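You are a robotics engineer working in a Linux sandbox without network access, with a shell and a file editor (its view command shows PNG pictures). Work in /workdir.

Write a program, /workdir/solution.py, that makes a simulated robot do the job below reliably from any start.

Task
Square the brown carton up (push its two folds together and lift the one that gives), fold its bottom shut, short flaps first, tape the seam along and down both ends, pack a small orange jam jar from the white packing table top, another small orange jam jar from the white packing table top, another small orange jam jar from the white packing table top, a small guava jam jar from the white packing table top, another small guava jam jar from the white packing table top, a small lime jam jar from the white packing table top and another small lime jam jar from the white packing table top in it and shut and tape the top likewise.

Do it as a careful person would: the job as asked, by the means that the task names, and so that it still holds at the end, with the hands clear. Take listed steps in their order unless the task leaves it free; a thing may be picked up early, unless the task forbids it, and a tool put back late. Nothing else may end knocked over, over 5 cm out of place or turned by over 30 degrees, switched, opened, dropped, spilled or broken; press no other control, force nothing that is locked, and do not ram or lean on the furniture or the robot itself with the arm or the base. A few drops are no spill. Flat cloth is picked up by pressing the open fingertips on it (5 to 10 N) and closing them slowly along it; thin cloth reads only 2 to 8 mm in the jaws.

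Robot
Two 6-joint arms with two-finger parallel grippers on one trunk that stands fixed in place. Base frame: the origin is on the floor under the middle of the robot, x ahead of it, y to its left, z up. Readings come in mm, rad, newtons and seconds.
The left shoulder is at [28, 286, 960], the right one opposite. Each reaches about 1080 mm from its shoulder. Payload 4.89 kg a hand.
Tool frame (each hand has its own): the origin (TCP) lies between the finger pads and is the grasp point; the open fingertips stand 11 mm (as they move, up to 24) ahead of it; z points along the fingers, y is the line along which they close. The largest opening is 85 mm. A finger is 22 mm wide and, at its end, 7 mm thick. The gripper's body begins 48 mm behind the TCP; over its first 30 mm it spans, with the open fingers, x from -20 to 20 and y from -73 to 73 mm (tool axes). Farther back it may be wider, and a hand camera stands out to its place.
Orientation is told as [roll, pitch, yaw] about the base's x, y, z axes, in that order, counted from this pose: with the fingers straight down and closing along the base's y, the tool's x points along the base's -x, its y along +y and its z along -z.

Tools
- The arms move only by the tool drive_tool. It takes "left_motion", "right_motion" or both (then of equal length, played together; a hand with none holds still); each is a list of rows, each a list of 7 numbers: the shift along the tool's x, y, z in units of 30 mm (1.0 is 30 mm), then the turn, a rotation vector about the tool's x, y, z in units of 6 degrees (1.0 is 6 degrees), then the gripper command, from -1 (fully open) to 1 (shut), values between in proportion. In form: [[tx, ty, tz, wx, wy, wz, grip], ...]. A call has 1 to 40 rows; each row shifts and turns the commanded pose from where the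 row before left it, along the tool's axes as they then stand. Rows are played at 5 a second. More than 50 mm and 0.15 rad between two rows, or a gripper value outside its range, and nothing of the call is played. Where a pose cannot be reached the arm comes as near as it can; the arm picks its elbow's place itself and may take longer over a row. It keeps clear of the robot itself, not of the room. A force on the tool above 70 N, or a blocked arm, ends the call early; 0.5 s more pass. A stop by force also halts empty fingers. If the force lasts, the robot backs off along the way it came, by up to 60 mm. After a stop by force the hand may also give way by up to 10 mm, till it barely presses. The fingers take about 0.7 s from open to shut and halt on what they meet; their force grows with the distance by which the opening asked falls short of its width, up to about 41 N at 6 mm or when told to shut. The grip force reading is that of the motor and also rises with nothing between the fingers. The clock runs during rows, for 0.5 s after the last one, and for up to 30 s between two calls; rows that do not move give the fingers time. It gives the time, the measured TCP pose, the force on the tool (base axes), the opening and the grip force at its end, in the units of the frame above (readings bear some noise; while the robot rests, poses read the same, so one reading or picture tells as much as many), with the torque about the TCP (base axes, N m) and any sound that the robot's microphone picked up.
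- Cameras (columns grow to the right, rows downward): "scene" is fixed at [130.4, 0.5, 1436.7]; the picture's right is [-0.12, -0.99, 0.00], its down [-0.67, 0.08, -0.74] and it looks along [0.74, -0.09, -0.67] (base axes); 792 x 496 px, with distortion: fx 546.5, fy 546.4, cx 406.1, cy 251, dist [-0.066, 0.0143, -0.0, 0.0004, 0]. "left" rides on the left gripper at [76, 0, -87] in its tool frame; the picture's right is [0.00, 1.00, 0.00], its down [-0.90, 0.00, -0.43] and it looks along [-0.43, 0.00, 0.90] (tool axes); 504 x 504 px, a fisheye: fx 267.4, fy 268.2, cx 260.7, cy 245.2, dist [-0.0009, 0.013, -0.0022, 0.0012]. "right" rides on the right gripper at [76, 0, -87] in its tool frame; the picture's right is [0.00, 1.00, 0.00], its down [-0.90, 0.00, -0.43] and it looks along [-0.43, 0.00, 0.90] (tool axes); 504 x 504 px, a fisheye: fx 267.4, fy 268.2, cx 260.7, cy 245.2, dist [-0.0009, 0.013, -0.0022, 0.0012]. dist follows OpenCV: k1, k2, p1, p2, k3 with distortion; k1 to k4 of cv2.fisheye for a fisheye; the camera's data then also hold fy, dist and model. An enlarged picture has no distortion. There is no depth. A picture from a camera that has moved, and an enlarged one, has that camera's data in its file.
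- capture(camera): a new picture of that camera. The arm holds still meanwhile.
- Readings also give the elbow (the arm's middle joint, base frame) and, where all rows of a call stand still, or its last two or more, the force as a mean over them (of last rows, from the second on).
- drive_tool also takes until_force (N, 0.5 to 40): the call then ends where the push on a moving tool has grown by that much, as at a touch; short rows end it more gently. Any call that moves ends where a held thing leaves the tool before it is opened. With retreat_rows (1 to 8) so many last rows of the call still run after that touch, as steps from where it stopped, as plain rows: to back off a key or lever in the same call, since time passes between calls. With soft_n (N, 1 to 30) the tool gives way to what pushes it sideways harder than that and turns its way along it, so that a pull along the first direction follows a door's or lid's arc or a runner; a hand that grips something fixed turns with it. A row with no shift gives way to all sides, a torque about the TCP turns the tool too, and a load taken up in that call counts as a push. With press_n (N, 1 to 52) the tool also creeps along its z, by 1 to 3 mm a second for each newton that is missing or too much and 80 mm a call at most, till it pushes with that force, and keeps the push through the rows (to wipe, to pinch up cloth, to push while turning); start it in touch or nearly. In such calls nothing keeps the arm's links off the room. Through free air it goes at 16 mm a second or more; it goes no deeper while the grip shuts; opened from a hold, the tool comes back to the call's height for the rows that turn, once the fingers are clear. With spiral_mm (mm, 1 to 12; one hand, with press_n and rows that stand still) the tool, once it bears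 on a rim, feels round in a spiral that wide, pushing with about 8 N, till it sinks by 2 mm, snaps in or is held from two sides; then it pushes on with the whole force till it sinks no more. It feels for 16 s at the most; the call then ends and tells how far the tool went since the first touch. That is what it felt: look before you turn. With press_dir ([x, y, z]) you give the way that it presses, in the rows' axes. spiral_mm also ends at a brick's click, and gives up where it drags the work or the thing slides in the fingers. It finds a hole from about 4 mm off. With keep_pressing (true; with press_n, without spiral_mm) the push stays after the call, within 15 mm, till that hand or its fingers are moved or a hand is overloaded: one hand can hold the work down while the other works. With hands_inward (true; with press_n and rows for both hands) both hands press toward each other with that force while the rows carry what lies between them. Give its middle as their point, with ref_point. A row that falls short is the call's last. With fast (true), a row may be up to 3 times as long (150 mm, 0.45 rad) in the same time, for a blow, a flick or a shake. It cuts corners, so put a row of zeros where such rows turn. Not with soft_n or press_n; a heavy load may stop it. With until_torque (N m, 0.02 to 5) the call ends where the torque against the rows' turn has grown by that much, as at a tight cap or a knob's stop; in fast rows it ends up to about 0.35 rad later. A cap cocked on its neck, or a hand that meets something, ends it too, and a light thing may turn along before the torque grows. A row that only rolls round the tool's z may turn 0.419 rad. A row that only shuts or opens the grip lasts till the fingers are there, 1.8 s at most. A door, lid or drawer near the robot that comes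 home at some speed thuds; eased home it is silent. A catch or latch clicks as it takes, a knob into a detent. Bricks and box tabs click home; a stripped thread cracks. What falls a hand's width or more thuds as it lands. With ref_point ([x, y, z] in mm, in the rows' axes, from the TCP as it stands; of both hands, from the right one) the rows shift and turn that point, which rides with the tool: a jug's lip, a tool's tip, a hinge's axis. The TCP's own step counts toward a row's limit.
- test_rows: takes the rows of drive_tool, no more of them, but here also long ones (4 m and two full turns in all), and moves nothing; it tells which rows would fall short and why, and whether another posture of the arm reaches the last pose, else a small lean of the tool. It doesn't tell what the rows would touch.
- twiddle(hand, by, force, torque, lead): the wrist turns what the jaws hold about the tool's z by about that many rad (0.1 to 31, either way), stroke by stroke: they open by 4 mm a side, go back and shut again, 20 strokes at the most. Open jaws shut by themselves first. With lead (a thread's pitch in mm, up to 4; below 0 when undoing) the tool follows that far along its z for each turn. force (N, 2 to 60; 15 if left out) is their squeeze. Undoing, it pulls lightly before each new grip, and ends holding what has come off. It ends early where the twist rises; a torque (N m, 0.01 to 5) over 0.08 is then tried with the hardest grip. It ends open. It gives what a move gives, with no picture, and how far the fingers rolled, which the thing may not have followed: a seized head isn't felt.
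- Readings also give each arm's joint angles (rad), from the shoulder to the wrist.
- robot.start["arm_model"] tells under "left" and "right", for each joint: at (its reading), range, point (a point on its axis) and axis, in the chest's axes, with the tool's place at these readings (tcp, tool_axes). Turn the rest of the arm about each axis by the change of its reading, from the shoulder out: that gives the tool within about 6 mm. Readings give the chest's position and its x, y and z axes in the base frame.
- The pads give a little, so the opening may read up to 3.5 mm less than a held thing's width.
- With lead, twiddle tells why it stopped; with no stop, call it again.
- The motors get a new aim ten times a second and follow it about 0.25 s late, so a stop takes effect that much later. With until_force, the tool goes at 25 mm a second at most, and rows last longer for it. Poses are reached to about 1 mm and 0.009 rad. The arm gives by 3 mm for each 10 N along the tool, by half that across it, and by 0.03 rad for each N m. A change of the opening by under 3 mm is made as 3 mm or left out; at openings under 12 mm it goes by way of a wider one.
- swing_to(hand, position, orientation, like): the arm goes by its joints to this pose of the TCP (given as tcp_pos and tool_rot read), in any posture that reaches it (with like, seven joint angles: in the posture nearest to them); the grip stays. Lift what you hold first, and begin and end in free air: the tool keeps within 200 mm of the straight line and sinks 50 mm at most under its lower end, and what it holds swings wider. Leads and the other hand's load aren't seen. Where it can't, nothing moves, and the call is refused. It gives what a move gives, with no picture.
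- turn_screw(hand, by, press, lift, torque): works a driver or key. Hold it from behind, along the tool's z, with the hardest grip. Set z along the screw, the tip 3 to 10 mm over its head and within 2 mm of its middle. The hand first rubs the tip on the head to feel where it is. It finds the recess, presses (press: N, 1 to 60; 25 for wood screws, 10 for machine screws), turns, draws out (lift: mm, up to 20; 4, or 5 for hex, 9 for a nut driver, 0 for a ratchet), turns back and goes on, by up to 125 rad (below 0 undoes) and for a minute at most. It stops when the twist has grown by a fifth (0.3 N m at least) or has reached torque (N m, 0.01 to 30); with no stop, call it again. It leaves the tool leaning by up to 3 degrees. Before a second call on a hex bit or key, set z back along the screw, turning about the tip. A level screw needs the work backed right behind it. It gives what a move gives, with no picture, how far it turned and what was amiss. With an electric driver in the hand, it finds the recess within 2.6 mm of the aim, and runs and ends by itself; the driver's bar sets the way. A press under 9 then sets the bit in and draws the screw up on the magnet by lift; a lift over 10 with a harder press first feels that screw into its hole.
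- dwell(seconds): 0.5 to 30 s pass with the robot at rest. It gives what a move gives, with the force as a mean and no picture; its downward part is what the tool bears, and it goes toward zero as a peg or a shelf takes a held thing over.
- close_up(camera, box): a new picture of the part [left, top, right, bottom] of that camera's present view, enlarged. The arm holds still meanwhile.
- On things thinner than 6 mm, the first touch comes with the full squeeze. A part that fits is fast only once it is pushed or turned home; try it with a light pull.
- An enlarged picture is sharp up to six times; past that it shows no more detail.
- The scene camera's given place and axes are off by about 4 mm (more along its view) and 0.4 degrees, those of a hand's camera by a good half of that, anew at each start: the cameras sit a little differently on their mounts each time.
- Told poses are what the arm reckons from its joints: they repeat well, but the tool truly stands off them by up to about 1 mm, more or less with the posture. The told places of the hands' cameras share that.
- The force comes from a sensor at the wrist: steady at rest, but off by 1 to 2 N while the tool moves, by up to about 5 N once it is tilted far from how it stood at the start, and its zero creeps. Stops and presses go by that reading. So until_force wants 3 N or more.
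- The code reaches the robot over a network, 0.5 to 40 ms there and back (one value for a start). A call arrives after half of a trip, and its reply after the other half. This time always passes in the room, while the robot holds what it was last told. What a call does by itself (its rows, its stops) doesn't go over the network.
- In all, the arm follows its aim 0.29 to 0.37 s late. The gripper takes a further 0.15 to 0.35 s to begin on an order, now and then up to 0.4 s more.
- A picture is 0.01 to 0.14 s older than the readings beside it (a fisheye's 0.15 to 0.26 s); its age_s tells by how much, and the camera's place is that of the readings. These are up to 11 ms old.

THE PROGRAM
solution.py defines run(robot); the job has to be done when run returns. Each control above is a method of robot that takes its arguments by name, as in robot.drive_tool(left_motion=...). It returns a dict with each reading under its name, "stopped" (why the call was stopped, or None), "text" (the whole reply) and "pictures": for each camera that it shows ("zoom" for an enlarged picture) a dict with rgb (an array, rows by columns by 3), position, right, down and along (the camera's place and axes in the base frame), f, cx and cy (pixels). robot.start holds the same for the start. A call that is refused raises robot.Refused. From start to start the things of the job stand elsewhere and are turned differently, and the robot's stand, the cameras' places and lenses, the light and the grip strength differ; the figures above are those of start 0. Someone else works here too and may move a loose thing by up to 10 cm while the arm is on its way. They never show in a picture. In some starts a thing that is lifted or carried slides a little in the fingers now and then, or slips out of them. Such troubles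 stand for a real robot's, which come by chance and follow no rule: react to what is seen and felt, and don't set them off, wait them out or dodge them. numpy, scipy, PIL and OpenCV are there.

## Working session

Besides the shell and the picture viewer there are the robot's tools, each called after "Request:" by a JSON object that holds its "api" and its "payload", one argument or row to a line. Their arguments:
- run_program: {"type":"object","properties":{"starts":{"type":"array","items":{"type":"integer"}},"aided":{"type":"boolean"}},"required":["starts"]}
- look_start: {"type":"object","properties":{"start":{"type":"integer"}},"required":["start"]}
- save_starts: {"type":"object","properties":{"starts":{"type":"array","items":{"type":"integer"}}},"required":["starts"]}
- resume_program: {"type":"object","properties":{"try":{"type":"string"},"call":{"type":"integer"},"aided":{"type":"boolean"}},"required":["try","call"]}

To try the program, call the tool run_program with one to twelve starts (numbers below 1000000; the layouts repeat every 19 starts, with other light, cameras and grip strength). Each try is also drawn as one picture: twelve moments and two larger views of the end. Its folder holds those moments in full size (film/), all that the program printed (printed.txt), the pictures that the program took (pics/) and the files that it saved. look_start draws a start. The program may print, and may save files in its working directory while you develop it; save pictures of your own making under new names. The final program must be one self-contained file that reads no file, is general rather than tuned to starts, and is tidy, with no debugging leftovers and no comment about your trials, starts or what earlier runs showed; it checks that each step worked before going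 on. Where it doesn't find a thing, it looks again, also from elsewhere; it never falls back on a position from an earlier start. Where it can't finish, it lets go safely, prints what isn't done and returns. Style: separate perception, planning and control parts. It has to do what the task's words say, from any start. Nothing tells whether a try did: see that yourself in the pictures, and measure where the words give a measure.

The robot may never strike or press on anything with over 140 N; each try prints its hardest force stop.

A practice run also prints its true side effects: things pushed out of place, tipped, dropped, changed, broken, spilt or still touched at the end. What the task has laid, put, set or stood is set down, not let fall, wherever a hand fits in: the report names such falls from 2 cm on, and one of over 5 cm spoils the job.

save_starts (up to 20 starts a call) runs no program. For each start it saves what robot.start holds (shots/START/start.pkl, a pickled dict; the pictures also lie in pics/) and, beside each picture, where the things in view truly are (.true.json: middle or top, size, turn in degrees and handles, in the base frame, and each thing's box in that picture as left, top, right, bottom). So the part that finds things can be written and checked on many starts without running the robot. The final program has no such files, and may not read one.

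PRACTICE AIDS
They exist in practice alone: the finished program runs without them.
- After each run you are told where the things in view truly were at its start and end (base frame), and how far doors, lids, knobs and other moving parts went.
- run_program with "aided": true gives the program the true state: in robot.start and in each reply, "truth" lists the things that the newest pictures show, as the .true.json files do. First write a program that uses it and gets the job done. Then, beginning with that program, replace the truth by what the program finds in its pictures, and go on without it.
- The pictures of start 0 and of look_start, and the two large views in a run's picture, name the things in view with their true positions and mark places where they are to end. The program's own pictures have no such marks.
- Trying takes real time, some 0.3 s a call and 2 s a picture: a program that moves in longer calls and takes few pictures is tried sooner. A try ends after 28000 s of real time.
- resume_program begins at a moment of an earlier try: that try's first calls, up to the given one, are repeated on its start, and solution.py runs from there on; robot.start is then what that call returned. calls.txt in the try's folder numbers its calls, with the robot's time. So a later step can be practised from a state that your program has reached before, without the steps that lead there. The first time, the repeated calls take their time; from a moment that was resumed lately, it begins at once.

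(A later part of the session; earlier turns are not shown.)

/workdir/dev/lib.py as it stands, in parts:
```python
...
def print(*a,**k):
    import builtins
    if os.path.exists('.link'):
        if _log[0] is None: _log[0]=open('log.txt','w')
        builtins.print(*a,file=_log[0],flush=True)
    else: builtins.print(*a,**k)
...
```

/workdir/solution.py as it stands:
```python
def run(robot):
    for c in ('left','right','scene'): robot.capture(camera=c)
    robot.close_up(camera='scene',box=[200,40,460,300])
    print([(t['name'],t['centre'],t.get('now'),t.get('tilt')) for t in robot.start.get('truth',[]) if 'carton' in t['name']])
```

```bash
cd /workdir && cat src/p0_geometry.py src/p1_model.py src/p2_room.py
```

```text
import contextlib
import copy
import dataclasses
import functools
import itertools
import re
import time

import cv2
import numpy as np
from scipy.optimize import least_squares
from scipy.spatial.transform import Rotation

HANDS = ('left', 'right')
OTHER = {'left': 'right', 'right': 'left'}
DOWN = np.diag([-1.0, 1.0, -1.0])
UP = np.array([0.0, 0.0, 1.0])


class Trouble(Exception):
    """A step could not be done, or did not hold up to its check."""


# ----------------------------------------------------------------------------
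# Geometry: poses are 4 x 4 matrices, lengths in mm, angles in degrees
# ----------------------------------------------------------------------------

def vec(*v):
    return np.array(v, float)


def unit(v):
    v = np.asarray(v, float)
    return v / np.linalg.norm(v, axis=-1, keepdims=True)


def sin(a):
    return np.sin(np.radians(a))


def cos(a):
    return np.cos(np.radians(a))


def rx(a):
    return np.array([[1, 0, 0], [0, cos(a), -sin(a)], [0, sin(a), cos(a)]])


def ry(a):
    return np.array([[cos(a), 0, sin(a)], [0, 1, 0], [-sin(a), 0, cos(a)]])


def rz(a):
    return np.array([[cos(a), -sin(a), 0], [sin(a), cos(a), 0], [0, 0, 1]])


def pose(p=(0, 0, 0), R=None):
    M = np.eye(4)
    M[:3, 3] = p
    if R is not None:
        M[:3, :3] = R
    return M


def shift(x=0.0, y=0.0, z=0.0):
    return pose((x, y, z))


def turn(R):
    return pose(R=R)


def inv(M):
    return pose(-M[:3, :3].T @ M[:3, 3], M[:3, :3].T)


def apply(M, points):
    return np.asarray(points, float) @ M[:3, :3].T + M[:3, 3]


def heading(M):
    return np.degrees(np.arctan2(M[1, 0], M[0, 0]))


def wrap(a, period=360.0):
    return (a + period / 2) % period - period / 2


def rotvec(R):
    return Rotation.from_matrix(R).as_rotvec()


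def blend(a, b, s):
    step = Rotation.from_rotvec(s * rotvec(a[:3, :3].T @ b[:3, :3])).as_matrix()
    return pose(a[:3, 3] * (1 - s) + b[:3, 3] * s, a[:3, :3] @ step)


def aim_tool(p, z, x):
    """Tool pose at p with its fingers along z and its camera side toward x."""
    z = unit(z)
    x = unit(np.asarray(x, float) - z * (z @ x))
    return pose(p, np.c_[x, np.cross(z, x), z])


def segment_gap(a, b, c, d):
    """Distance between the segments a-b and c-d, over any leading axes."""
    u, v, w = b - a, d - c, a - c
    uu, uv, vv = (u * u).sum(-1) + 1e-9, (u * v).sum(-1), (v * v).sum(-1) + 1e-9
    uw, vw = (u * w).sum(-1), (v * w).sum(-1)
    s = np.clip((uv * vw - vv * uw) / (uu * vv - uv * uv + 1e-9), 0, 1)
    t = np.clip((uv * s + vw) / vv, 0, 1)
    s = np.clip((uv * t - uw) / uu, 0, 1)
    return np.linalg.norm(w + s[..., None] * u - t[..., None] * v, axis=-1)


# ----------------------------------------------------------------------------
# The robot's own shape and joints
# ----------------------------------------------------------------------------

FINGER = 11.0
CAMERA_AT = vec(76, 0, -87)
CAMERA_AXES = np.c_[[0, 1, 0], [-0.9035, 0, -0.4286], [-0.4286, 0, 0.9035]]


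def tip_length(gap):
    """How far the fingertips stand ahead of the grasp point at this opening."""
    return float(np.interp(gap, [0, 30, 45, 60, 85], [24, 23.7, 22.3, 19, 11]))


class Solid:
    """A convex obstacle, bounded by planes."""

    def __init__(self, frame, low, high, cuts=()):
        planes = [(-np.eye(3)[i], -low[i]) for i in range(3)] + [(np.eye(3)[i], high[i]) for i in range(3)]
        planes += [(unit(n), unit(n) @ p) for n, p in cuts]
        self.normals = np.array([frame[:3, :3] @ n for n, _ in planes])
        self.offsets = np.array([d for _, d in planes]) + self.normals @ frame[:3, 3]

    def distance(self, points):
        d = points @ self.normals.T - self.offsets
        return np.maximum(d.max(-1), np.linalg.norm(np.maximum(d[..., :6], 0), axis=-1))


class Arm:
    """Joints and bounding capsules of one arm; poses are given in the work frame."""

    UPPER, FORE, SIDE, DROP, TOOL = 425.0, 392.0, 134.0, 100.0, 242.0
    LIMITS = np.array([[-2.967, 2.967], [-1.658, 1.954], [0.035, 2.862], [-1.152, 4.764], [0.0, 2.967],
                       [-3.054, 3.054]])
    LINK_RADII = [62, 60, 52, 58, 42, 41, 41, 40]
    HAND = [((0, -48, -62), (0, 48, -62), 23), ((40, 0, -110), (83, 0, -96), 19), ((-38, 0, -88), (-38, 0, -105), 19)]
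    PARKINGS = [vec(swing, back, bend, bend + back, 1.57, 0) for swing, back, bend in (
        (0.2, 0, 1.7), (-0.1, 0, 1.7), (-0.4, 0, 1.7), (-0.7, 0, 1.7), (0.4, -0.3, 1.1), (0.7, -0.3, 1.0), (1.0, -0.3, 0.9))]
    FIRST_MOVING = 4
    SELF_PAIRS = np.array([(a, b) for a in range(5, 13) for b in range(3)] + [(a, 4) for a in range(8, 13)] + [(4, 0)])

    def __init__(self, hand, chest):
        self.sign = 1.0 if hand == 'left' else -1.0
        self.chest = chest
        self.root = vec(60, 420 * self.sign, 0)
        self.beam = Solid(chest, (-120, -555, -260), (160, 555, -162))
        self.mast = Solid(chest, (-120, -20, -162), (-80, 20, 560))

    @property
    def place(self):
        return apply(self.chest, self.root)

    def joints(self, poses):
        """Joint angles for tool poses, and by how many mm each pose lies out of reach."""
        M, s = inv(self.chest) @ np.asarray(poses), self.sign
        t = M[:, :3, 2]
        W = M[:, :3, 3] - self.TOOL * t - self.root
        r = np.hypot(W[:, 0], W[:, 1])
        az = np.arctan2(W[:, 1], W[:, 0]) + s * np.arcsin(np.minimum(1, self.SIDE / r))
        d, a = np.c_[np.cos(az), np.sin(az), 0 * az], np.c_[-np.sin(az), np.cos(az), 0 * az]
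        q5 = np.arccos(np.clip(-s * (t * a).sum(1), -1, 1))
        ps = np.arctan2((t * d).sum(1), t[:, 2]) - np.pi / 2
        e = np.sin(ps)[:, None] * d + np.cos(ps)[:, None] * UP
        P = W - self.DROP * e
        x, z = (P * d).sum(1), P[:, 2]
        q3 = np.arccos(np.clip((x * x + z * z - self.UPPER ** 2 - self.FORE ** 2) / (2 * self.UPPER * self.FORE), -1, 1))
        q2 = np.arctan2(x, z) - np.arctan2(self.FORE * np.sin(q3), self.UPPER + self.FORE * np.cos(q3))
        q4 = (q2 + q3 + np.pi / 2 - ps + 1.3) % (2 * np.pi) - 1.3
        q6 = np.arctan2(-s * (t * np.cross(-e, M[:, :3, 0])).sum(1), -(e * M[:, :3, 0]).sum(1))
        beyond = np.maximum(np.hypot(x, z) - self.UPPER - self.FORE, self.SIDE + 40 - r)
        return np.c_[-s * az, q2, q3, q4, q5, q6], beyond

    def chain(self, q):
        """Tool poses and the links' end points for rows of joint angles."""
        s, az = self.sign, -self.sign * q[:, 0]
        d, inward = np.c_[np.cos(az), np.sin(az), 0 * az], -s * np.c_[-np.sin(az), np.cos(az), 0 * az]

        def ray(angle):
            return np.sin(angle)[:, None] * d + np.cos(angle)[:, None] * UP

        B = self.root + 0 * d
        E = B + self.UPPER * ray(q[:, 1])
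        W1 = E + self.FORE * ray(q[:, 1] + q[:, 2])
        ps = q[:, 1] + q[:, 2] - q[:, 3] + np.pi / 2
        e = ray(ps)
        t = np.sin(q[:, 4:5]) * ray(ps + np.pi / 2) + np.cos(q[:, 4:5]) * inward
        W2 = W1 + self.SIDE * inward
        W = W2 + self.DROP * e
        x = -e * np.cos(q[:, 5:6]) + s * np.cross(t, e) * np.sin(q[:, 5:6])
        M = np.tile(np.eye(4), (len(q), 1, 1))
        M[:, :3] = np.stack([x, np.cross(t, x), t, W + self.TOOL * t], -1)
        links = np.array([(B - 130 * UP, B), (B, B + 150 * inward), (B + 138 * inward, E + 138 * inward),
                          (E + 150 * inward, E), (E + 7 * inward, W1 + 7 * inward), (W1 - 10 * inward, W2),
                          (W2 - 20 * e, W), (W - 20 * t, W + 122 * t)])
        return self.chest @ M, apply(self.chest, links.transpose(2, 0, 1, 3))

    def capsules(self, q, gap, held=()):
        """End points and radii: eight links, three parts of the hand, two fingers, then what is held."""
        M, links = self.chain(q)
        fingers = [((0, k * (gap / 2 + 4), tip_length(gap) - 9), (0, k * (gap / 4 + 26), -40), 9) for k in (1, -1)]
        parts = self.HAND + fingers + list(held)
        ends = np.array([p[:2] for p in parts], float)
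        hand = np.einsum('nij,ckj->ncki', M[:, :3, :3], ends) + M[:, None, None, :3, 3]
        return np.concatenate([links, hand], 1), np.array(self.LINK_RADII + [p[2] for p in parts], float)

    def own_margin(self, q, ends, radii):
        """Room in mm before the arm meets itself, its stand, a joint's end, its own axis or a stretched wrist."""
        a, b = self.SELF_PAIRS.T
        body = segment_gap(ends[:, a, 0], ends[:, a, 1], ends[:, b, 0], ends[:, b, 1]) - radii[a] - radii[b]
        beam = self.beam.distance(ends[:, 5:]).min(-1) - radii[5:]
        mast = self.mast.distance(ends[:, 2:]).min(-1) - radii[2:]
        limit = np.minimum(q - self.LIMITS[:, 0], self.LIMITS[:, 1] - q).min(1)
        ahead = self.UPPER * np.sin(q[:, 1]) + self.FORE * np.sin(q[:, 1] + q[:, 2]) + self.DROP * np.cos(q[:, 1] + q[:, 2] - q[:, 3])
        return np.min([body.min(1) - 33, beam.min(1) - 22, mast.min(1) - 35, ahead - 115,
                       250 * (limit - 0.04), 250 * (q[:, 4] - 0.25)], 0)


# ----------------------------------------------------------------------------
# Planning: the room that a motion has, and routes through free air
# ----------------------------------------------------------------------------

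class Plan:
    """Named strokes of one hand or both; its first stroke is a start in free air."""

    def __init__(self, gaps, touch=(), held=None, **notes):
        self.gaps, self.touch, self.held, self.notes, self.strokes = gaps, touch, held or {}, notes, []

    def add(self, name, paths, **pace):
        self.strokes.append((name, {h: np.reshape(p, (-1, 4, 4)) for h, p in paths.items()}, pace))
        return self

    @property
    def start(self):
        return {h: p[0] for h, p in self.strokes[0][1].items()}

    def beside(self, other):
        """This plan played together with a plan of the same strokes for the other hand."""
        plan = Plan({**self.gaps, **other.gaps}, self.touch, **self.notes)
        plan.strokes = [(name, {**a, **b}, pace) for (name, a, pace), (_, b, _) in zip(self.strokes, other.strokes)]
        return plan

    def until(self, name):
        """This plan without what comes after the strokes of that name."""
        plan = Plan(self.gaps, self.touch, self.held, **self.notes)
        plan.strokes = self.strokes[:1 + max(i for i, stroke in enumerate(self.strokes) if stroke[0] == name)]
        return plan

    def frames(self):
        """The poses of the hands at every waypoint."""
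        rows = {h: [p] for h, p in self.start.items()}
        for _, paths, _ in self.strokes[1:]:
            for i in range(max(map(len, paths.values()))):
                for h, row in rows.items():
                    row.append(paths[h][min(i, len(paths[h]) - 1)] if h in paths else row[-1])
        return {h: np.array(row) for h, row in rows.items()}


class Room:
    """What the arms have to keep clear of; margins are mm beyond the least clearance."""

    AMPLE = 15.0
    ALONG = np.linspace(0, 1, 7)[:, None]
    FIRST_HAND, FIRST_FINGER = 7, 11
    LINK_PAD, HAND_PAD = 12.0, 8.0

    def __init__(self, chest):
        self.solids = {}
        self.place_robot(chest)

    def place_robot(self, chest):
        self.chest, self.arms = chest, {h: Arm(h, chest) for h in HANDS}

    def margins(self, joints, gaps, held, touch=(), others=None):
        """Margin at every row of joint angles; hands and what they hold may meet the solids in touch.

        With 'hand' in touch, the hands may come close. others gives the joint angles and opening of a hand that stands still."""
        found, shapes = [], []
        for h, q in joints.items():
            ends, radii = self.shape(h, q, gaps[h], held)
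            found.append(self.arms[h].own_margin(q, ends, radii - self.padding(radii)))
            shapes.append((ends, radii))
            points = ends[:, :, :1] + self.ALONG * (ends[:, :, 1:] - ends[:, :, :1])
            for name, solids in self.solids.items():
                last = None if name not in touch else self.FIRST_FINGER if name == 'table' else self.FIRST_HAND
                parts = slice(Arm.FIRST_MOVING, last)
                found += [(solid.distance(points[:, parts]).min(-1) - radii[parts]).min(-1) for solid in solids]
        shapes += [self.shape(h, q[None], gap, held) for h, (q, gap) in (others or {}).items() if h not in joints]
        if len(shapes) == 2:
            found.append(self.spacing(*shapes, 'hand' in touch))
        return np.min(found, 0)

    def padding(self, radii):
        return np.where(np.arange(len(radii)) < self.FIRST_HAND, self.LINK_PAD, self.HAND_PAD)

    def shape(self, hand, q, gap, held):
        ends, radii = self.arms[hand].capsules(q, gap, held.get(hand, ()))
        return ends, radii + self.padding(radii)

    def spacing(self, first, second, close=False):
        """The margin between the shapes of the two arms; with close, they may come nearer, the hands within a few mm."""
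        (a, ra), (b, rb) = first, second
        gaps = segment_gap(a[:, :, None, 0], a[:, :, None, 1], b[:, None, :, 0], b[:, None, :, 1]) - ra[:, None] - rb
        if close:
            hands = 6 * (gaps[:, self.FIRST_HAND:, self.FIRST_HAND:] + 2 * self.HAND_PAD)
            gaps += self.LINK_PAD
            gaps[:, self.FIRST_HAND:, self.FIRST_HAND:] = hands
        return gaps.min((1, 2))

    def without(self, *names):
        room = copy.copy(self)
        room.solids = {name: solids for name, solids in self.solids.items() if name not in names}
        return room

    def including(self, **solids):
        room = copy.copy(self)
        room.solids = {**self.solids, **solids}
        return room

    def clearance(self, points):
        """The margin of points of the carton from the other things on and round the table."""
        solids = itertools.chain(*self.without('table', 'carton').solids.values())
        return min(solid.distance(points).min() for solid in solids) - 5

    def margin(self, plan, place=None, others=None):
        """The least margin of a plan, moved to place if that is given."""
        joints, least = {}, np.inf
        for h, poses in plan.frames.items():
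            joints[h], beyond = self.arms[h].joints(poses if place is None else place @ poses)
            least = min(least, -beyond.max() - 5)
            if np.abs(np.diff(joints[h], axis=0)).max(initial=0) > 2.0:
                return -500.0
        return least if least < -20 else min(least, self.margins(joints, plan.gaps, plan.held, plan.touch, others).min())

    def best(self, plans, place=None, others=None):
        """The first plan with ample margin, else the one with the most; and that margin."""
        choice, most = None, -np.inf
        for plan in plans:
            margin = self.margin(plan, place, others)
            if margin > most:
                choice, most = plan, margin
            if most >= self.AMPLE:
                break
        return choice, min(most, self.AMPLE)

    def resting(self, plan, place=np.eye(4)):
        """The joint angles and openings with which a plan leaves its hands."""
        return {h: (self.arms[h].joints(place @ poses[-1:])[0][0], plan.gaps[h]) for h, poses in plan.frames.items()}

    def parking(self, plan, place=np.eye(4)):
        """Joint angles at which the hand that has no part in this plan is well out of its way, and the margin between the arms."""
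        ((working, poses),) = plan.frames.items()
        poses = place @ np.vstack([poses, [shift(z=120) @ poses[0]]])
        swept = self.shape(working, self.arms[working].joints(poses)[0], plan.gaps[working], plan.held)
        choice, most = None, -np.inf
        for q in Arm.PARKINGS:
            margin = self.spacing(swept, self.shape(OTHER[working], q[None], 85, {})).min()
            if margin > most + 1:
                choice, most = q, margin
            if most >= 40:
                break
        return choice, most


class Route:
    """A way through free air, found by growing a tree of joint angles from each of its ends."""

    WEIGHTS = vec(30, 30, 20, 12, 10, 4)          # a unit of length moves a hand by about 25 mm at most
    AMPLE, TRIALS = 10.0, 600

    def __init__(self, room, start, goal, gaps, held, others):
        self.arms, self.ends = [room.arms[h] for h in goal], np.array([[q[h] for h in goal] for q in (start, goal)])
        self.margins = lambda states: room.margins(dict(zip(goal, states.transpose(1, 0, 2))), gaps, held, (), others)
        self.at_ends = self.margins(self.ends)

    def length(self, a, b):
        return (np.abs(a - b) @ self.WEIGHTS).max(-1)

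    def line(self, a, b):
        return np.linspace(a, b, int(self.length(a, b)) + 2)

    def advance(self, a, b):
        """The farthest state on the line from a to b that is freely reached; near the ends, less margin will do."""
        line = self.line(a, b)
        wanted = np.min([least - 3 + 3 * self.length(line, end) for least, end in zip(self.at_ends, self.ends)], 0)
        blocked = np.flatnonzero(self.margins(line) < np.minimum(wanted, self.AMPLE))
        return line[max(blocked[0] - 2, 0)] if len(blocked) else b

    def sample(self, spread, chance):
        """A state that lies off the straight way by about spread, mostly higher."""
        shares = np.clip(chance.uniform(-0.4, 1.4) + chance.normal(size=(len(self.arms), 1)) * spread / 600, 0, 1)
        state = self.ends[0] + shares * (self.ends[1] - self.ends[0])
        for q, arm in zip(state, self.arms):
            moved = pose(spread * (chance.normal(size=3) * (0.5, 0.5, 0.4) + (0, 0, 0.6))) @ arm.chain(q[None])[0]
            q[:5] = arm.joints(moved)[0][0, :5] + chance.normal(size=5) * (0, 0, 0, 1, 1) * spread / 900
        return state

    def find(self, seed=0):
        """The states along the way, or None; with a seed, it is not the straight way."""
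        chance, trees = np.random.default_rng(seed), [[[end]] for end in self.ends]
        for trial in range(20 * seed, self.TRIALS):
            target = self.sample(chance.uniform(30, min(60 + 6 * trial, 320)), chance) if trial else self.ends[1]
            for tree in trees[::-1] if trial % 2 else trees:
                near = min(tree, key=lambda branch: self.length(branch[-1], target))
                tree.append(near + [self.advance(near[-1], target)])
                met, target = tree[-1][-1] is target, tree[-1][-1]
            if met:
                knots = trees[0][-1] + trees[1][-1][-2::-1]
                knots = knots if seed else self.shortened(knots)
                return np.vstack([self.line(a, b)[:-1] for a, b in zip(knots, knots[1:])] + [self.ends[1:]])
        return None

    def shortened(self, knots):
        if len(knots) < 3:
            return knots
        last = next((i for i in range(len(knots) - 1, 1, -1) if self.advance(knots[0], knots[i]) is knots[i]), 1)
        return knots[:1] + self.shortened(knots[last:])
```

```bash
cd /workdir && cat src/p3_things.py src/p6_control.py src/p6b_mover.py
```

```text
# ----------------------------------------------------------------------------
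# The shapes of the things
# ----------------------------------------------------------------------------

LONG, WIDE, CARD = 210.0, 140.0, 3.5
FLAP_END = 114.0                      # from the middle of the walls to the edge of a straight flap
HINGE = 39.0                          # from the middle of the walls to a short flap's hinge
LID = HINGE + 5.75                    # from the middle of the walls to the outside of the shut long flaps
FLAPS = {'near': (0, 106.75, 0, 72.0), 'far': (180, 106.75, 0, 72.0),       # heading, distance, height, length
         'right': (90, 71.75, 4, 71.0), 'left': (-90, 71.75, 4, 71.0)}
JAR_RADIUS, JAR_HEIGHT = 21.5, 52.0
JAR_LYING = pose((-JAR_HEIGHT / 2, 0, JAR_RADIUS), ry(90))
JAR_ORDER = ['orange'] * 3 + ['guava'] * 2 + ['lime'] * 2
JAR_SLOTS = [(76, 0, 90), (-76, 0, 90), (44, 40, 0), (-44, 40, 0), (0, 0, 0),     # x, y, the jaws' closing line
             (44, -40, 0), (-44, -40, 0)]
TABLE_SIZE, TABLE_BOARD = (760.0, 600.0), 22.0
LEAFLET_SLOPE = unit((0, 136, 264))

GUN_GRIPS = [pose((-45, -17.8, 33), ry(-tilt) @ DOWN @ rz(180)) for tilt in (35, 20)]       # the firmer one first
GUN_ROLLER, ROLLER_RADIUS = vec(141.5, -50.4, 29), 12.0
GUN_PARTS = [((-140, -18, 29), (-30, -18, 29), 18), ((36, 11, 29), (36, 11, 29), 55), ((90, -30, 29), (135, -45, 29), 26)]


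def hinge(top, flap):
    """A flap's hinge frame (x inward, z up); top lies between the upper short hinges, x along the seam."""
    angle, distance, height, _ = FLAPS[flap]
    return top @ pose((0, 0, height), rz(angle)) @ shift(-distance)


def outline(low, high):
    """Points along the twelve edges of a box."""
    grid = np.array(list(itertools.product(*[np.linspace(a, b, int((b - a) / 22) + 2) for a, b in zip(low, high)])))
    return grid[(np.isclose(grid, low) | np.isclose(grid, high)).sum(1) >= 2]


OUTSIDE = vec(LONG / 2 + CARD, WIDE / 2 + CARD)
FLAT_OUTLINE = outline((-LONG / 2, -FLAP_END, 0), (LONG / 2 + WIDE, FLAP_END, 12))
TUBE_OUTLINE = outline((-OUTSIDE[0] - 6, -FLAP_END, -OUTSIDE[1]), (OUTSIDE[0] + 6, FLAP_END, OUTSIDE[1]))
BOX_OUTLINE = outline((*-OUTSIDE, -FLAP_END), (*OUTSIDE, LID))


def unknown_solids():
    """All that may stand on or beside a table, before anything has been found."""
    return [Solid(np.eye(4), (200, -2000, -700), (2000, 2000, 275))]


def table_solids():
    return [Solid(np.eye(4), (-20, -10, -80), (TABLE_SIZE[0] + 20, TABLE_SIZE[1], 0))]


def surroundings():
    """Space past the table's back and its far corner, where furniture may stand."""
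    return [Solid(np.eye(4), (TABLE_SIZE[0] + 15, 110, -700), (2000, 2000, 170)),
            Solid(np.eye(4), (TABLE_SIZE[0] + 55, 150, -700), (2000, 2000, 255)),
            Solid(np.eye(4), (-1000, TABLE_SIZE[1] - 20, -700), (2000, 2000, 275))]


def leaflet_solids(foot):
    """The standing leaflet; foot lies in the middle of its front edge."""
    return [Solid(foot, (-216, -5, 0), (216, 200, 268), [(np.cross((1, 0, 0), LEAFLET_SLOPE), vec(0, -5, 0))])]


def gun_solids(gun):
    return [Solid(gun, (-155, -30, 0), (-15, -5, 48)), Solid(gun, (-16, -42, 0), (90, 64, 58)),
            Solid(gun, (90, -64, 0), (155, -10, 58))]


def jar_solids(places):
    corners = [rz(angle)[0] for angle in range(45, 360, 90)]
    return [Solid(shift(*p[:2]), (-JAR_RADIUS, -JAR_RADIUS, 0), (JAR_RADIUS, JAR_RADIUS, JAR_HEIGHT),
                  [(n, JAR_RADIUS * n) for n in corners]) for p in places]


def carried(frame, parts):
    """Capsules given in a thing's frame, as seen from the tool that holds it at frame."""
    return [(apply(inv(frame), a), apply(inv(frame), b), r) for a, b, r in parts]


SHUT, STRAIGHT = (90.0,) * 4, (0.0,) * 4
SPRUNG = (87.0, 87.0, 50.0, 50.0)     # about how folded flaps come to rest without tape


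@dataclasses.dataclass(frozen=True, eq=False)
class Carton:
    """The carton as it is on the table.

    It lies on a long wall, with place under that wall, while pitch is None; else place lies under its middle and
    it is tipped by pitch. The angles of the flaps at its two ends are in the order of FLAPS."""

    place: np.ndarray
    pitch: float = 0.0
    corner: float = 90.0
    upper: tuple = STRAIGHT
    lower: tuple = STRAIGHT

    def but(self, **changes):
        return dataclasses.replace(self, **changes)

    @property
    def middle(self):
        """The frame of its middle: x along the long walls, z toward the upper end."""
        if self.pitch is None:
            return self.place @ pose((WIDE / 2 * cos(self.corner), 0, CARD + WIDE / 2 * sin(self.corner)), rx(90))
        height = OUTSIDE[0] if self.pitch else LID if self.lower == SHUT else FLAP_END
        return self.place @ pose((0, 0, height), ry(self.pitch))

    @property
    def lying(self):
        """The frame of its middle, with y toward the lower end."""
        return self.middle @ turn(rx(-90))

    @property
    def top(self):
        return self.middle @ shift(z=HINGE)

    def panels(self):
        """The four walls and eight flaps, as frames and half sizes."""
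        across, middle = WIDE / 2 * vec(cos(self.corner), sin(self.corner), 0), self.middle
        sides = [((-LONG / 2, 0, 0), self.corner - 90), ((LONG / 2, 0, 0), self.corner + 90), (-across, 90), (across, -90)]
        boxes = []
        for (at, angle), width, (_, _, height, length), upper, lower in zip(
                sides, (WIDE, WIDE, LONG, LONG), FLAPS.values(), self.upper, self.lower):
            wall = middle @ pose(at, rz(angle)) @ shift(-CARD / 2)
            boxes.append((wall, (CARD / 2, width / 2, HINGE + height)))
            for end, fold in ((1, upper), (-1, lower)):
                flap = wall @ pose((0, 0, end * (HINGE + height)), ry(end * fold)) @ shift(z=end * length / 2)
                boxes.append((flap, (CARD / 2, width / 2 - CARD * (width == WIDE), length / 2)))
        return boxes

    def solids(self):
        """Obstacles for the arms: the walls as one block, and each flap."""
        panels = self.panels()
        low, high = ((-LONG / 2, -FLAP_END, 0), (LONG / 2 + WIDE, FLAP_END, 14))
        if self.corner < 10:
            return [Solid(self.place, low, high)]
        slant = WIDE / 2 * abs(cos(self.corner))
        half = vec(OUTSIDE[0] + slant, WIDE / 2 * sin(self.corner) + CARD, LID) + 2
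        return [Solid(self.middle, -half, half)] + [Solid(frame, -vec(*size) - 4, vec(*size) + 4)
                                                    for i, (frame, size) in enumerate(panels) if i % 3]


# ----------------------------------------------------------------------------
# Control: rows for the two arms
# ----------------------------------------------------------------------------

class Stopped(Trouble):
    """A motion ended before its last row."""


class Dropped(Trouble):
    """A held thing has left the hand."""


class Hands:
    """Drives both arms; poses are given in the work frame."""

    RATE, LONGEST, WIDEST, MOST_ROWS = 5.0, 48.0, 0.145, 40

    def __init__(self, robot):
        self.robot, self.reply, self.frame = robot, robot.start, np.eye(4)
        self.command = {h: self.measured(h) for h in HANDS}
        self.opening = dict.fromkeys(HANDS, 85.0)
        self.held, self.lost, self.heard = {}, {}, ''          # the shape of what a hand holds; where it lost a thing

    def measured(self, hand):
        turned = Rotation.from_euler('xyz', self.reply[hand + '_tool_rot']).as_matrix()
        return pose(self.reply[hand + '_tcp_pos'], turned @ DOWN)

    def pose(self, hand):
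        return inv(self.frame) @ self.measured(hand)

    def aim(self, hand):
        return inv(self.frame) @ self.command[hand]

    def force(self, hand):
        return self.frame[:3, :3].T @ self.reply[hand + '_contact_force']

    def gap(self, hand):
        return self.reply[hand + '_finger_gap']

    def chest(self):
        return inv(self.frame) @ pose(self.reply['chest position'], np.transpose(self.reply['chest axes']))

    def call(self, control, **arguments):
        try:
            reply = getattr(self.robot, control)(**arguments)
        except self.robot.Refused as refusal:
            raise Stopped(f'a call was refused ({refusal})') from refusal
        if 'left_tcp_pos' in reply:
            self.reply = reply
        self.heard += ' '.join(line for line in reply['text'].splitlines() if line.startswith('heard'))
        return reply

    def settle(self, hands):
        """In free air a hand stands where it was sent; if not, the account of its aim is set right."""
        for h in hands:
            if np.linalg.norm((self.measured(h) - self.command[h]) * (100, 100, 100, 1)) > 2.5:
                self.command[h] = self.measured(h)

    def grip(self, gaps, rows=1):
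        self.opening.update(gaps)
        self.call('drive_tool', **{h + '_motion': [self.row(h, np.eye(4))] * rows for h in gaps})

    def take(self, hand, widths, parts=()):
        """Shut the fingers; tells whether they hold something between these widths."""
        self.grip({hand: 0}, 2)
        if widths[0] < self.gap(hand) < widths[1]:
            self.held[hand] = parts
        return hand in self.held

    def release(self, hand, gap):
        self.held.pop(hand, None)
        self.grip({hand: gap}, 2)

    def drop(self, hand):
        del self.held[hand]
        self.lost[hand] = self.pose(hand)[:3, 3]
        raise Dropped(f'the {hand} hand has lost what it held')

    def row(self, hand, step):
        grip = float(np.clip(1 - 2 * self.opening[hand] / 85, -1, 1))
        return [*map(float, step[:3, 3] / 30), *map(float, np.degrees(rotvec(step[:3, :3])) / 6), grip]

    def length(self, a, b, speed, spin):
        """How many rows the step from pose a to pose b takes."""
        return max(np.linalg.norm(a[:3, 3] - b[:3, 3]) / min(speed / self.RATE, self.LONGEST),
                   np.linalg.norm(rotvec(a[:3, :3].T @ b[:3, :3])) / min(np.radians(spin) / self.RATE, self.WIDEST))

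    def move(self, paths, speed=150.0, spin=40.0, rest=0, guard=None, **options):
        """Go through the waypoints, all hands in step; tells whether a touch that was asked for ended it.

        With guard, nothing is to be touched: a push of so many newtons stops the hands."""
        if guard and self.move(paths, speed, spin, rest, until_force=guard):
            raise Stopped('a hand has met something')
        if guard:
            return False
        paths = {h: np.reshape(p, (-1, 4, 4)) for h, p in paths.items()}
        rows = {h: [self.aim(h)] for h in paths}
        for i in range(max(map(len, paths.values()))):
            steps = {h: (rows[h][-1], p[min(i, len(p) - 1)]) for h, p in paths.items()}
            count = max(1, int(np.ceil(max(self.length(a, b, speed, spin) for a, b in steps.values()) - 1e-6)))
            for h, (a, b) in steps.items():
                rows[h] += [blend(a, b, (j + 1) / count) for j in range(count)]
        return self.drive({h: r + [r[-1]] * rest for h, r in rows.items()}, **options)

    def follow(self, paths, speed=240.0, spin=42.0):
        """Run along finely sampled paths in as few rows as the pace allows."""
        count = len(next(iter(paths.values())))
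        at = np.cumsum([0] + [1e-6 + max(self.length(p[i], p[i + 1], speed, spin) for p in paths.values())
                              for i in range(count - 1)])
        marks = np.interp(np.linspace(0, at[-1], int(at[-1] / 0.97) + 2)[1:], at, np.arange(count))
        index = np.minimum(marks.astype(int), count - 2)
        self.move({h: [blend(p[i], p[i + 1], m - i) for i, m in zip(index, marks)] for h, p in paths.items()}, speed, spin, 2)

    def drive(self, poses, **options):
        count = len(next(iter(poses.values()))) - 1
        for first in range(0, count, self.MOST_ROWS):
            last = min(first + self.MOST_ROWS, count)
            rows = {h + '_motion': [self.row(h, inv(p[i]) @ p[i + 1]) for i in range(first, last)] for h, p in poses.items()}
            reply = self.call('drive_tool', **rows, **options)
            stopped = reply['stopped'] or 'a pose was out of reach' * ('out of reach' in reply['text'])
            touched = 'until_force' in options and 'as was asked' in stopped
            if stopped:
                self.command = {h: self.measured(h) for h in HANDS}
            for h, p in poses.items():
                if touched or not stopped:
                    self.command[h] = self.frame @ (self.nearest(p[first:last + 1], self.pose(h)) if touched else p[last])
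            for h in self.held:
                if self.gap(h) < 1 or f'({h} hand): the held thing left' in stopped:
                    self.drop(h)
            if touched:
                return True
            if 'the held thing left' in stopped:
                done = first + int(re.search(r'row (\d+)', stopped)[1])
                return self.move({h: p[done:] for h, p in poses.items()}, 240, 42, **options)
            if stopped:
                raise Stopped(stopped)
        return False

    @staticmethod
    def nearest(poses, reached):
        """The pose on a path that lies nearest to the one reached."""
        line = [blend(a, b, s) for a, b in zip(poses, poses[1:]) for s in np.linspace(0, 1, 11)]
        return min(line, key=lambda M: np.linalg.norm((M - reached) * (60, 60, 60, 1)))

    def reaches(self, plan):
        """Whether the robot itself finds the plan's poses in reach from here."""
        count = len(next(iter(plan.frames.values())))
        index = np.unique(np.linspace(0, count - 1, self.MOST_ROWS).round().astype(int))
        rows = {h + '_motion': [self.row(h, inv(a) @ b) for a, b in zip([self.aim(h), *p[index]], p[index])]
                for h, p in plan.frames.items()}
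        return 'fall short' not in self.call('test_rows', **rows)['text']

    def play(self, plan, *names):
        """Play a plan's strokes of these names, or all after its start."""
        touched = False
        for name, paths, pace in plan.strokes[1:]:
            if name in names or not names:
                touched = self.move(paths, **pace)
        return touched


# ----------------------------------------------------------------------------
# Control: moving through free air
# ----------------------------------------------------------------------------

class Mover:
    """Chooses among a step's variants and brings the hands to their start."""

    LEAST = -6.0

    def __init__(self, hands, room):
        self.hands, self.room = hands, room

    def joints(self, hand, at=None):
        return self.room.arms[hand].joints([self.hands.aim(hand) if at is None else at])[0][0]

    def others(self):
        return {h: (self.joints(h), self.hands.gap(h)) for h in HANDS}

    def choose(self, plans, what, busy=False):
        """The best variant; a hand that has no part in it makes way, unless it is busy."""
        plan, margin = self.room.best(plans, others=self.others())
        if margin < self.room.AMPLE and not busy and len(plan.gaps) == 1:
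            alone, free = self.room.best(plans)
            if free > margin + 1:
                self.make_way(alone)
                plan, margin = self.room.best(plans, others=self.others())
        if margin < self.LEAST:
            raise Trouble(f'there is no room to {what}')
        return plan

    def park(self, hand, joints):
        joints = np.r_[joints[:5], self.joints(hand)[5] / 2][None]
        if self.room.margins({hand: joints}, {hand: 85}, self.hands.held, (), self.others())[0] < 0:
            raise Stopped('there is no room to park a hand')
        self.travel({hand: self.room.arms[hand].chain(joints)[0][0]})

    def make_way(self, plan):
        """Park the hand that has no part in this plan clear of it; if the other one bars its way, that goes first."""
        idle = OTHER[next(iter(plan.gaps))]
        parked = self.room.parking(plan)[0] if len(plan.gaps) == 1 else Arm.PARKINGS[1]
        try:
            self.park(idle, parked)
        except Stopped:
            self.park(OTHER[idle], Arm.PARKINGS[2])
            self.park(idle, parked)

    def travel(self, poses, gaps=None):
        """Go to these poses through free air, and set the openings on the way; if stopped, go by another way."""
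        gaps = gaps or {}
        widest = {h: max(self.hands.gap(h), gaps.get(h, 0)) for h in HANDS}
        for attempt in range(3):
            start, goal = {h: self.joints(h) for h in poses}, {h: self.joints(h, M) for h, M in poses.items()}
            way = Route(self.room, start, goal, widest, self.hands.held, self.others()).find(attempt)
            if way is None:
                break
            self.hands.opening.update(gaps)
            with contextlib.suppress(Stopped):
                self.hands.follow({h: [*self.room.arms[h].chain(way[:-1, i])[0], poses[h]] for i, h in enumerate(poses)})
                return self.hands.settle(poses)
        raise Stopped('there is no free way for the arms')

    def withdraw(self, level):
        """After a mishap: draw both hands back from whatever they were at; above this level they go straight up."""
        for h in HANDS:
            if self.room.margins({h: self.joints(h)[None]}, {h: self.hands.gap(h)}, self.hands.held)[0] < 20:
                back = self.hands.pose(h) @ shift(z=-30 * (self.hands.pose(h)[2, 3] < level))
                with contextlib.suppress(Stopped):
                    self.hands.move({h: [shift(z=8) @ back, shift(z=85) @ back]}, guard=12)

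    def begin(self, plans, what, busy=False):
        """Bring the hands to the start of the best variant that is in reach, and return it."""
        plans, cleared = list(plans), busy
        for _ in range(min(len(plans), 4)):
            plan = self.choose(plans, what, busy)
            gaps = {h: gap for h, gap in plan.gaps.items() if h not in self.hands.held}
            with contextlib.suppress(Stopped):
                try:
                    self.travel(plan.start, gaps)
                except Stopped:
                    if cleared:
                        raise
                    cleared = True
                    self.make_way(plan)
                    self.travel(plan.start, gaps)
                if self.hands.reaches(plan):
                    return plan
            plans.remove(plan)
        raise Trouble(f'the arms do not reach to {what}')

    def look(self, targets, roll=0, distance=340.0, sources=None):
        """Bring these hands to where their cameras see these points, rolled by about that much from now.

        Each looks from the side of its own shoulder, or of its point in sources."""
        sources = sources or {h: arm.place for h, arm in self.room.arms.items()}
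        poses, others = {}, {h: state for h, state in self.others().items() if h not in targets}
        for h, target in targets.items():
            plans = look_plans(h, target, sources[h], self.hands.aim(h) @ turn(rz(roll)), distance)
            for plan in plans:
                plan.held = self.hands.held
            plan, margin = self.room.best(plans, others=others)
            if margin > 0:
                poses[h] = plan.start[h]
                others = {**others, h: (self.joints(h, poses[h]), 85)}
        if poses:
            with contextlib.suppress(Stopped):
                self.travel(poses)
```

```bash
cd /workdir && cat > dev/unused.py <<'E'
import ast,re,collections,sys
src=open('/workdir/solution.py').read()
t=ast.parse(src)
defs=[]
for n in t.body:
    if isinstance(n,(ast.FunctionDef,ast.ClassDef)):
        defs.append(n.name)
        if isinstance(n,ast.ClassDef):
            for m in n.body:
                if isinstance(m,ast.FunctionDef): defs.append(m.name)
                if isinstance(m,ast.Assign):
                    defs+= [x.id for tg in m.targets for x in ast.walk(tg) if isinstance(x,ast.Name)]
    elif isinstance(n,ast.Assign):
        defs+=[x.id for tg in n.targets for x in ast.walk(tg) if isinstance(x,ast.Name)]
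    elif isinstance(n,ast.Import): defs+=[(a.asname or a.name) for a in n.names]
    elif isinstance(n,ast.ImportFrom): defs+=[(a.asname or a.name) for a in n.names]
used=collections.Counter()
for n in ast.walk(t):
    if isinstance(n,ast.Name) and isinstance(n.ctx,ast.Load): used[n.id]+=1
    if isinstance(n,ast.Attribute): used[n.attr]+=1
print('unused:',[d for d in defs if not used[d] and not d.startswith('__')])
print('duplicate top-level:',[k for k,v in collections.Counter(n.name for n in t.body if isinstance(n,(ast.FunctionDef,ast.ClassDef))).items() if v>1])
# unused locals / args, undefined names
import builtins,symtable
glob=set(defs)|set(dir(builtins))
def walk(tab):
    for s in tab.get_symbols():
        if tab.get_type()=='function':
            if s.is_global() and s.get_name() not in glob: print('undefined',tab.get_name(),s.get_name())
            if s.is_local() and not s.is_referenced() and s.get_name() not in ('_','self','cls','.0'):
                def inner(tb,name): return any(name in [x.get_name() for x in c.get_symbols() if x.is_free()] or inner(c,name) for c in tb.get_children())
                if not inner(tab,s.get_name()): print('unused local',tab.get_name(),s.get_name())
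    for c in tab.get_children(): walk(c)
walk(symtable.symtable(src,'s','exec'))
print('long lines:',[(i+1,len(l)) for i,l in enumerate(src.split('\n')) if len(l)>130])
E
./build && python dev/unused.py
```

```text
2738 solution.py
unused: ['least_squares', 'CAMERA_AXES', 'run']
duplicate top-level: []
unused local __init__ low
unused local __init__ high
unused local capsules gap
unused local margins points
unused local margins parts
unused local without names
unused local resting place
unused local __init__ q
unused local jar_solids corners
unused local carried frame
undefined top self
unused local raised height
unused local at frame
unused local at z
unused local moved poses
unused local stand_way lying
unused local stand_way place
unused local right_flap_plans shut
unused local tape_plans top
unused local tape_plans grip
unused local pack_plans top
unused local pack_plans floor
unused local closing gun
unused local taping aside
unused local taping bare
unused local holding pitch
unused local standing corner
unused local midway v
unused local midway angle
unused local feet spot
unused local colour_score marks
unused local colour_score moved
unused local box_edges step
unused local lambda x
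unused local lambda eye
unused local lambda x
unused local fit_edges pieces
unused local misses middles
unused local fit_mounts x
unused local lambda eye
unused local barest_spots around
unused local find_carton reach
unused local find_carton off
unused local find_loose_jar reach
unused local calibrate doubts
unused local forget place
unused local see_jars rim
unused local grip rows
unused local move i
unused local move a
unused local move b
unused local follow index
unused local follow p
unused local drive done
unused local reaches index
unused local feel_table spots
long lines: [(234, 134), (372, 131), (831, 133), (952, 133), (1027, 132), (1082, 134), (1126, 131), (1150, 132), (1198, 131), (1316, 133), (1514, 132), (1629, 131), (2567, 131)]
```

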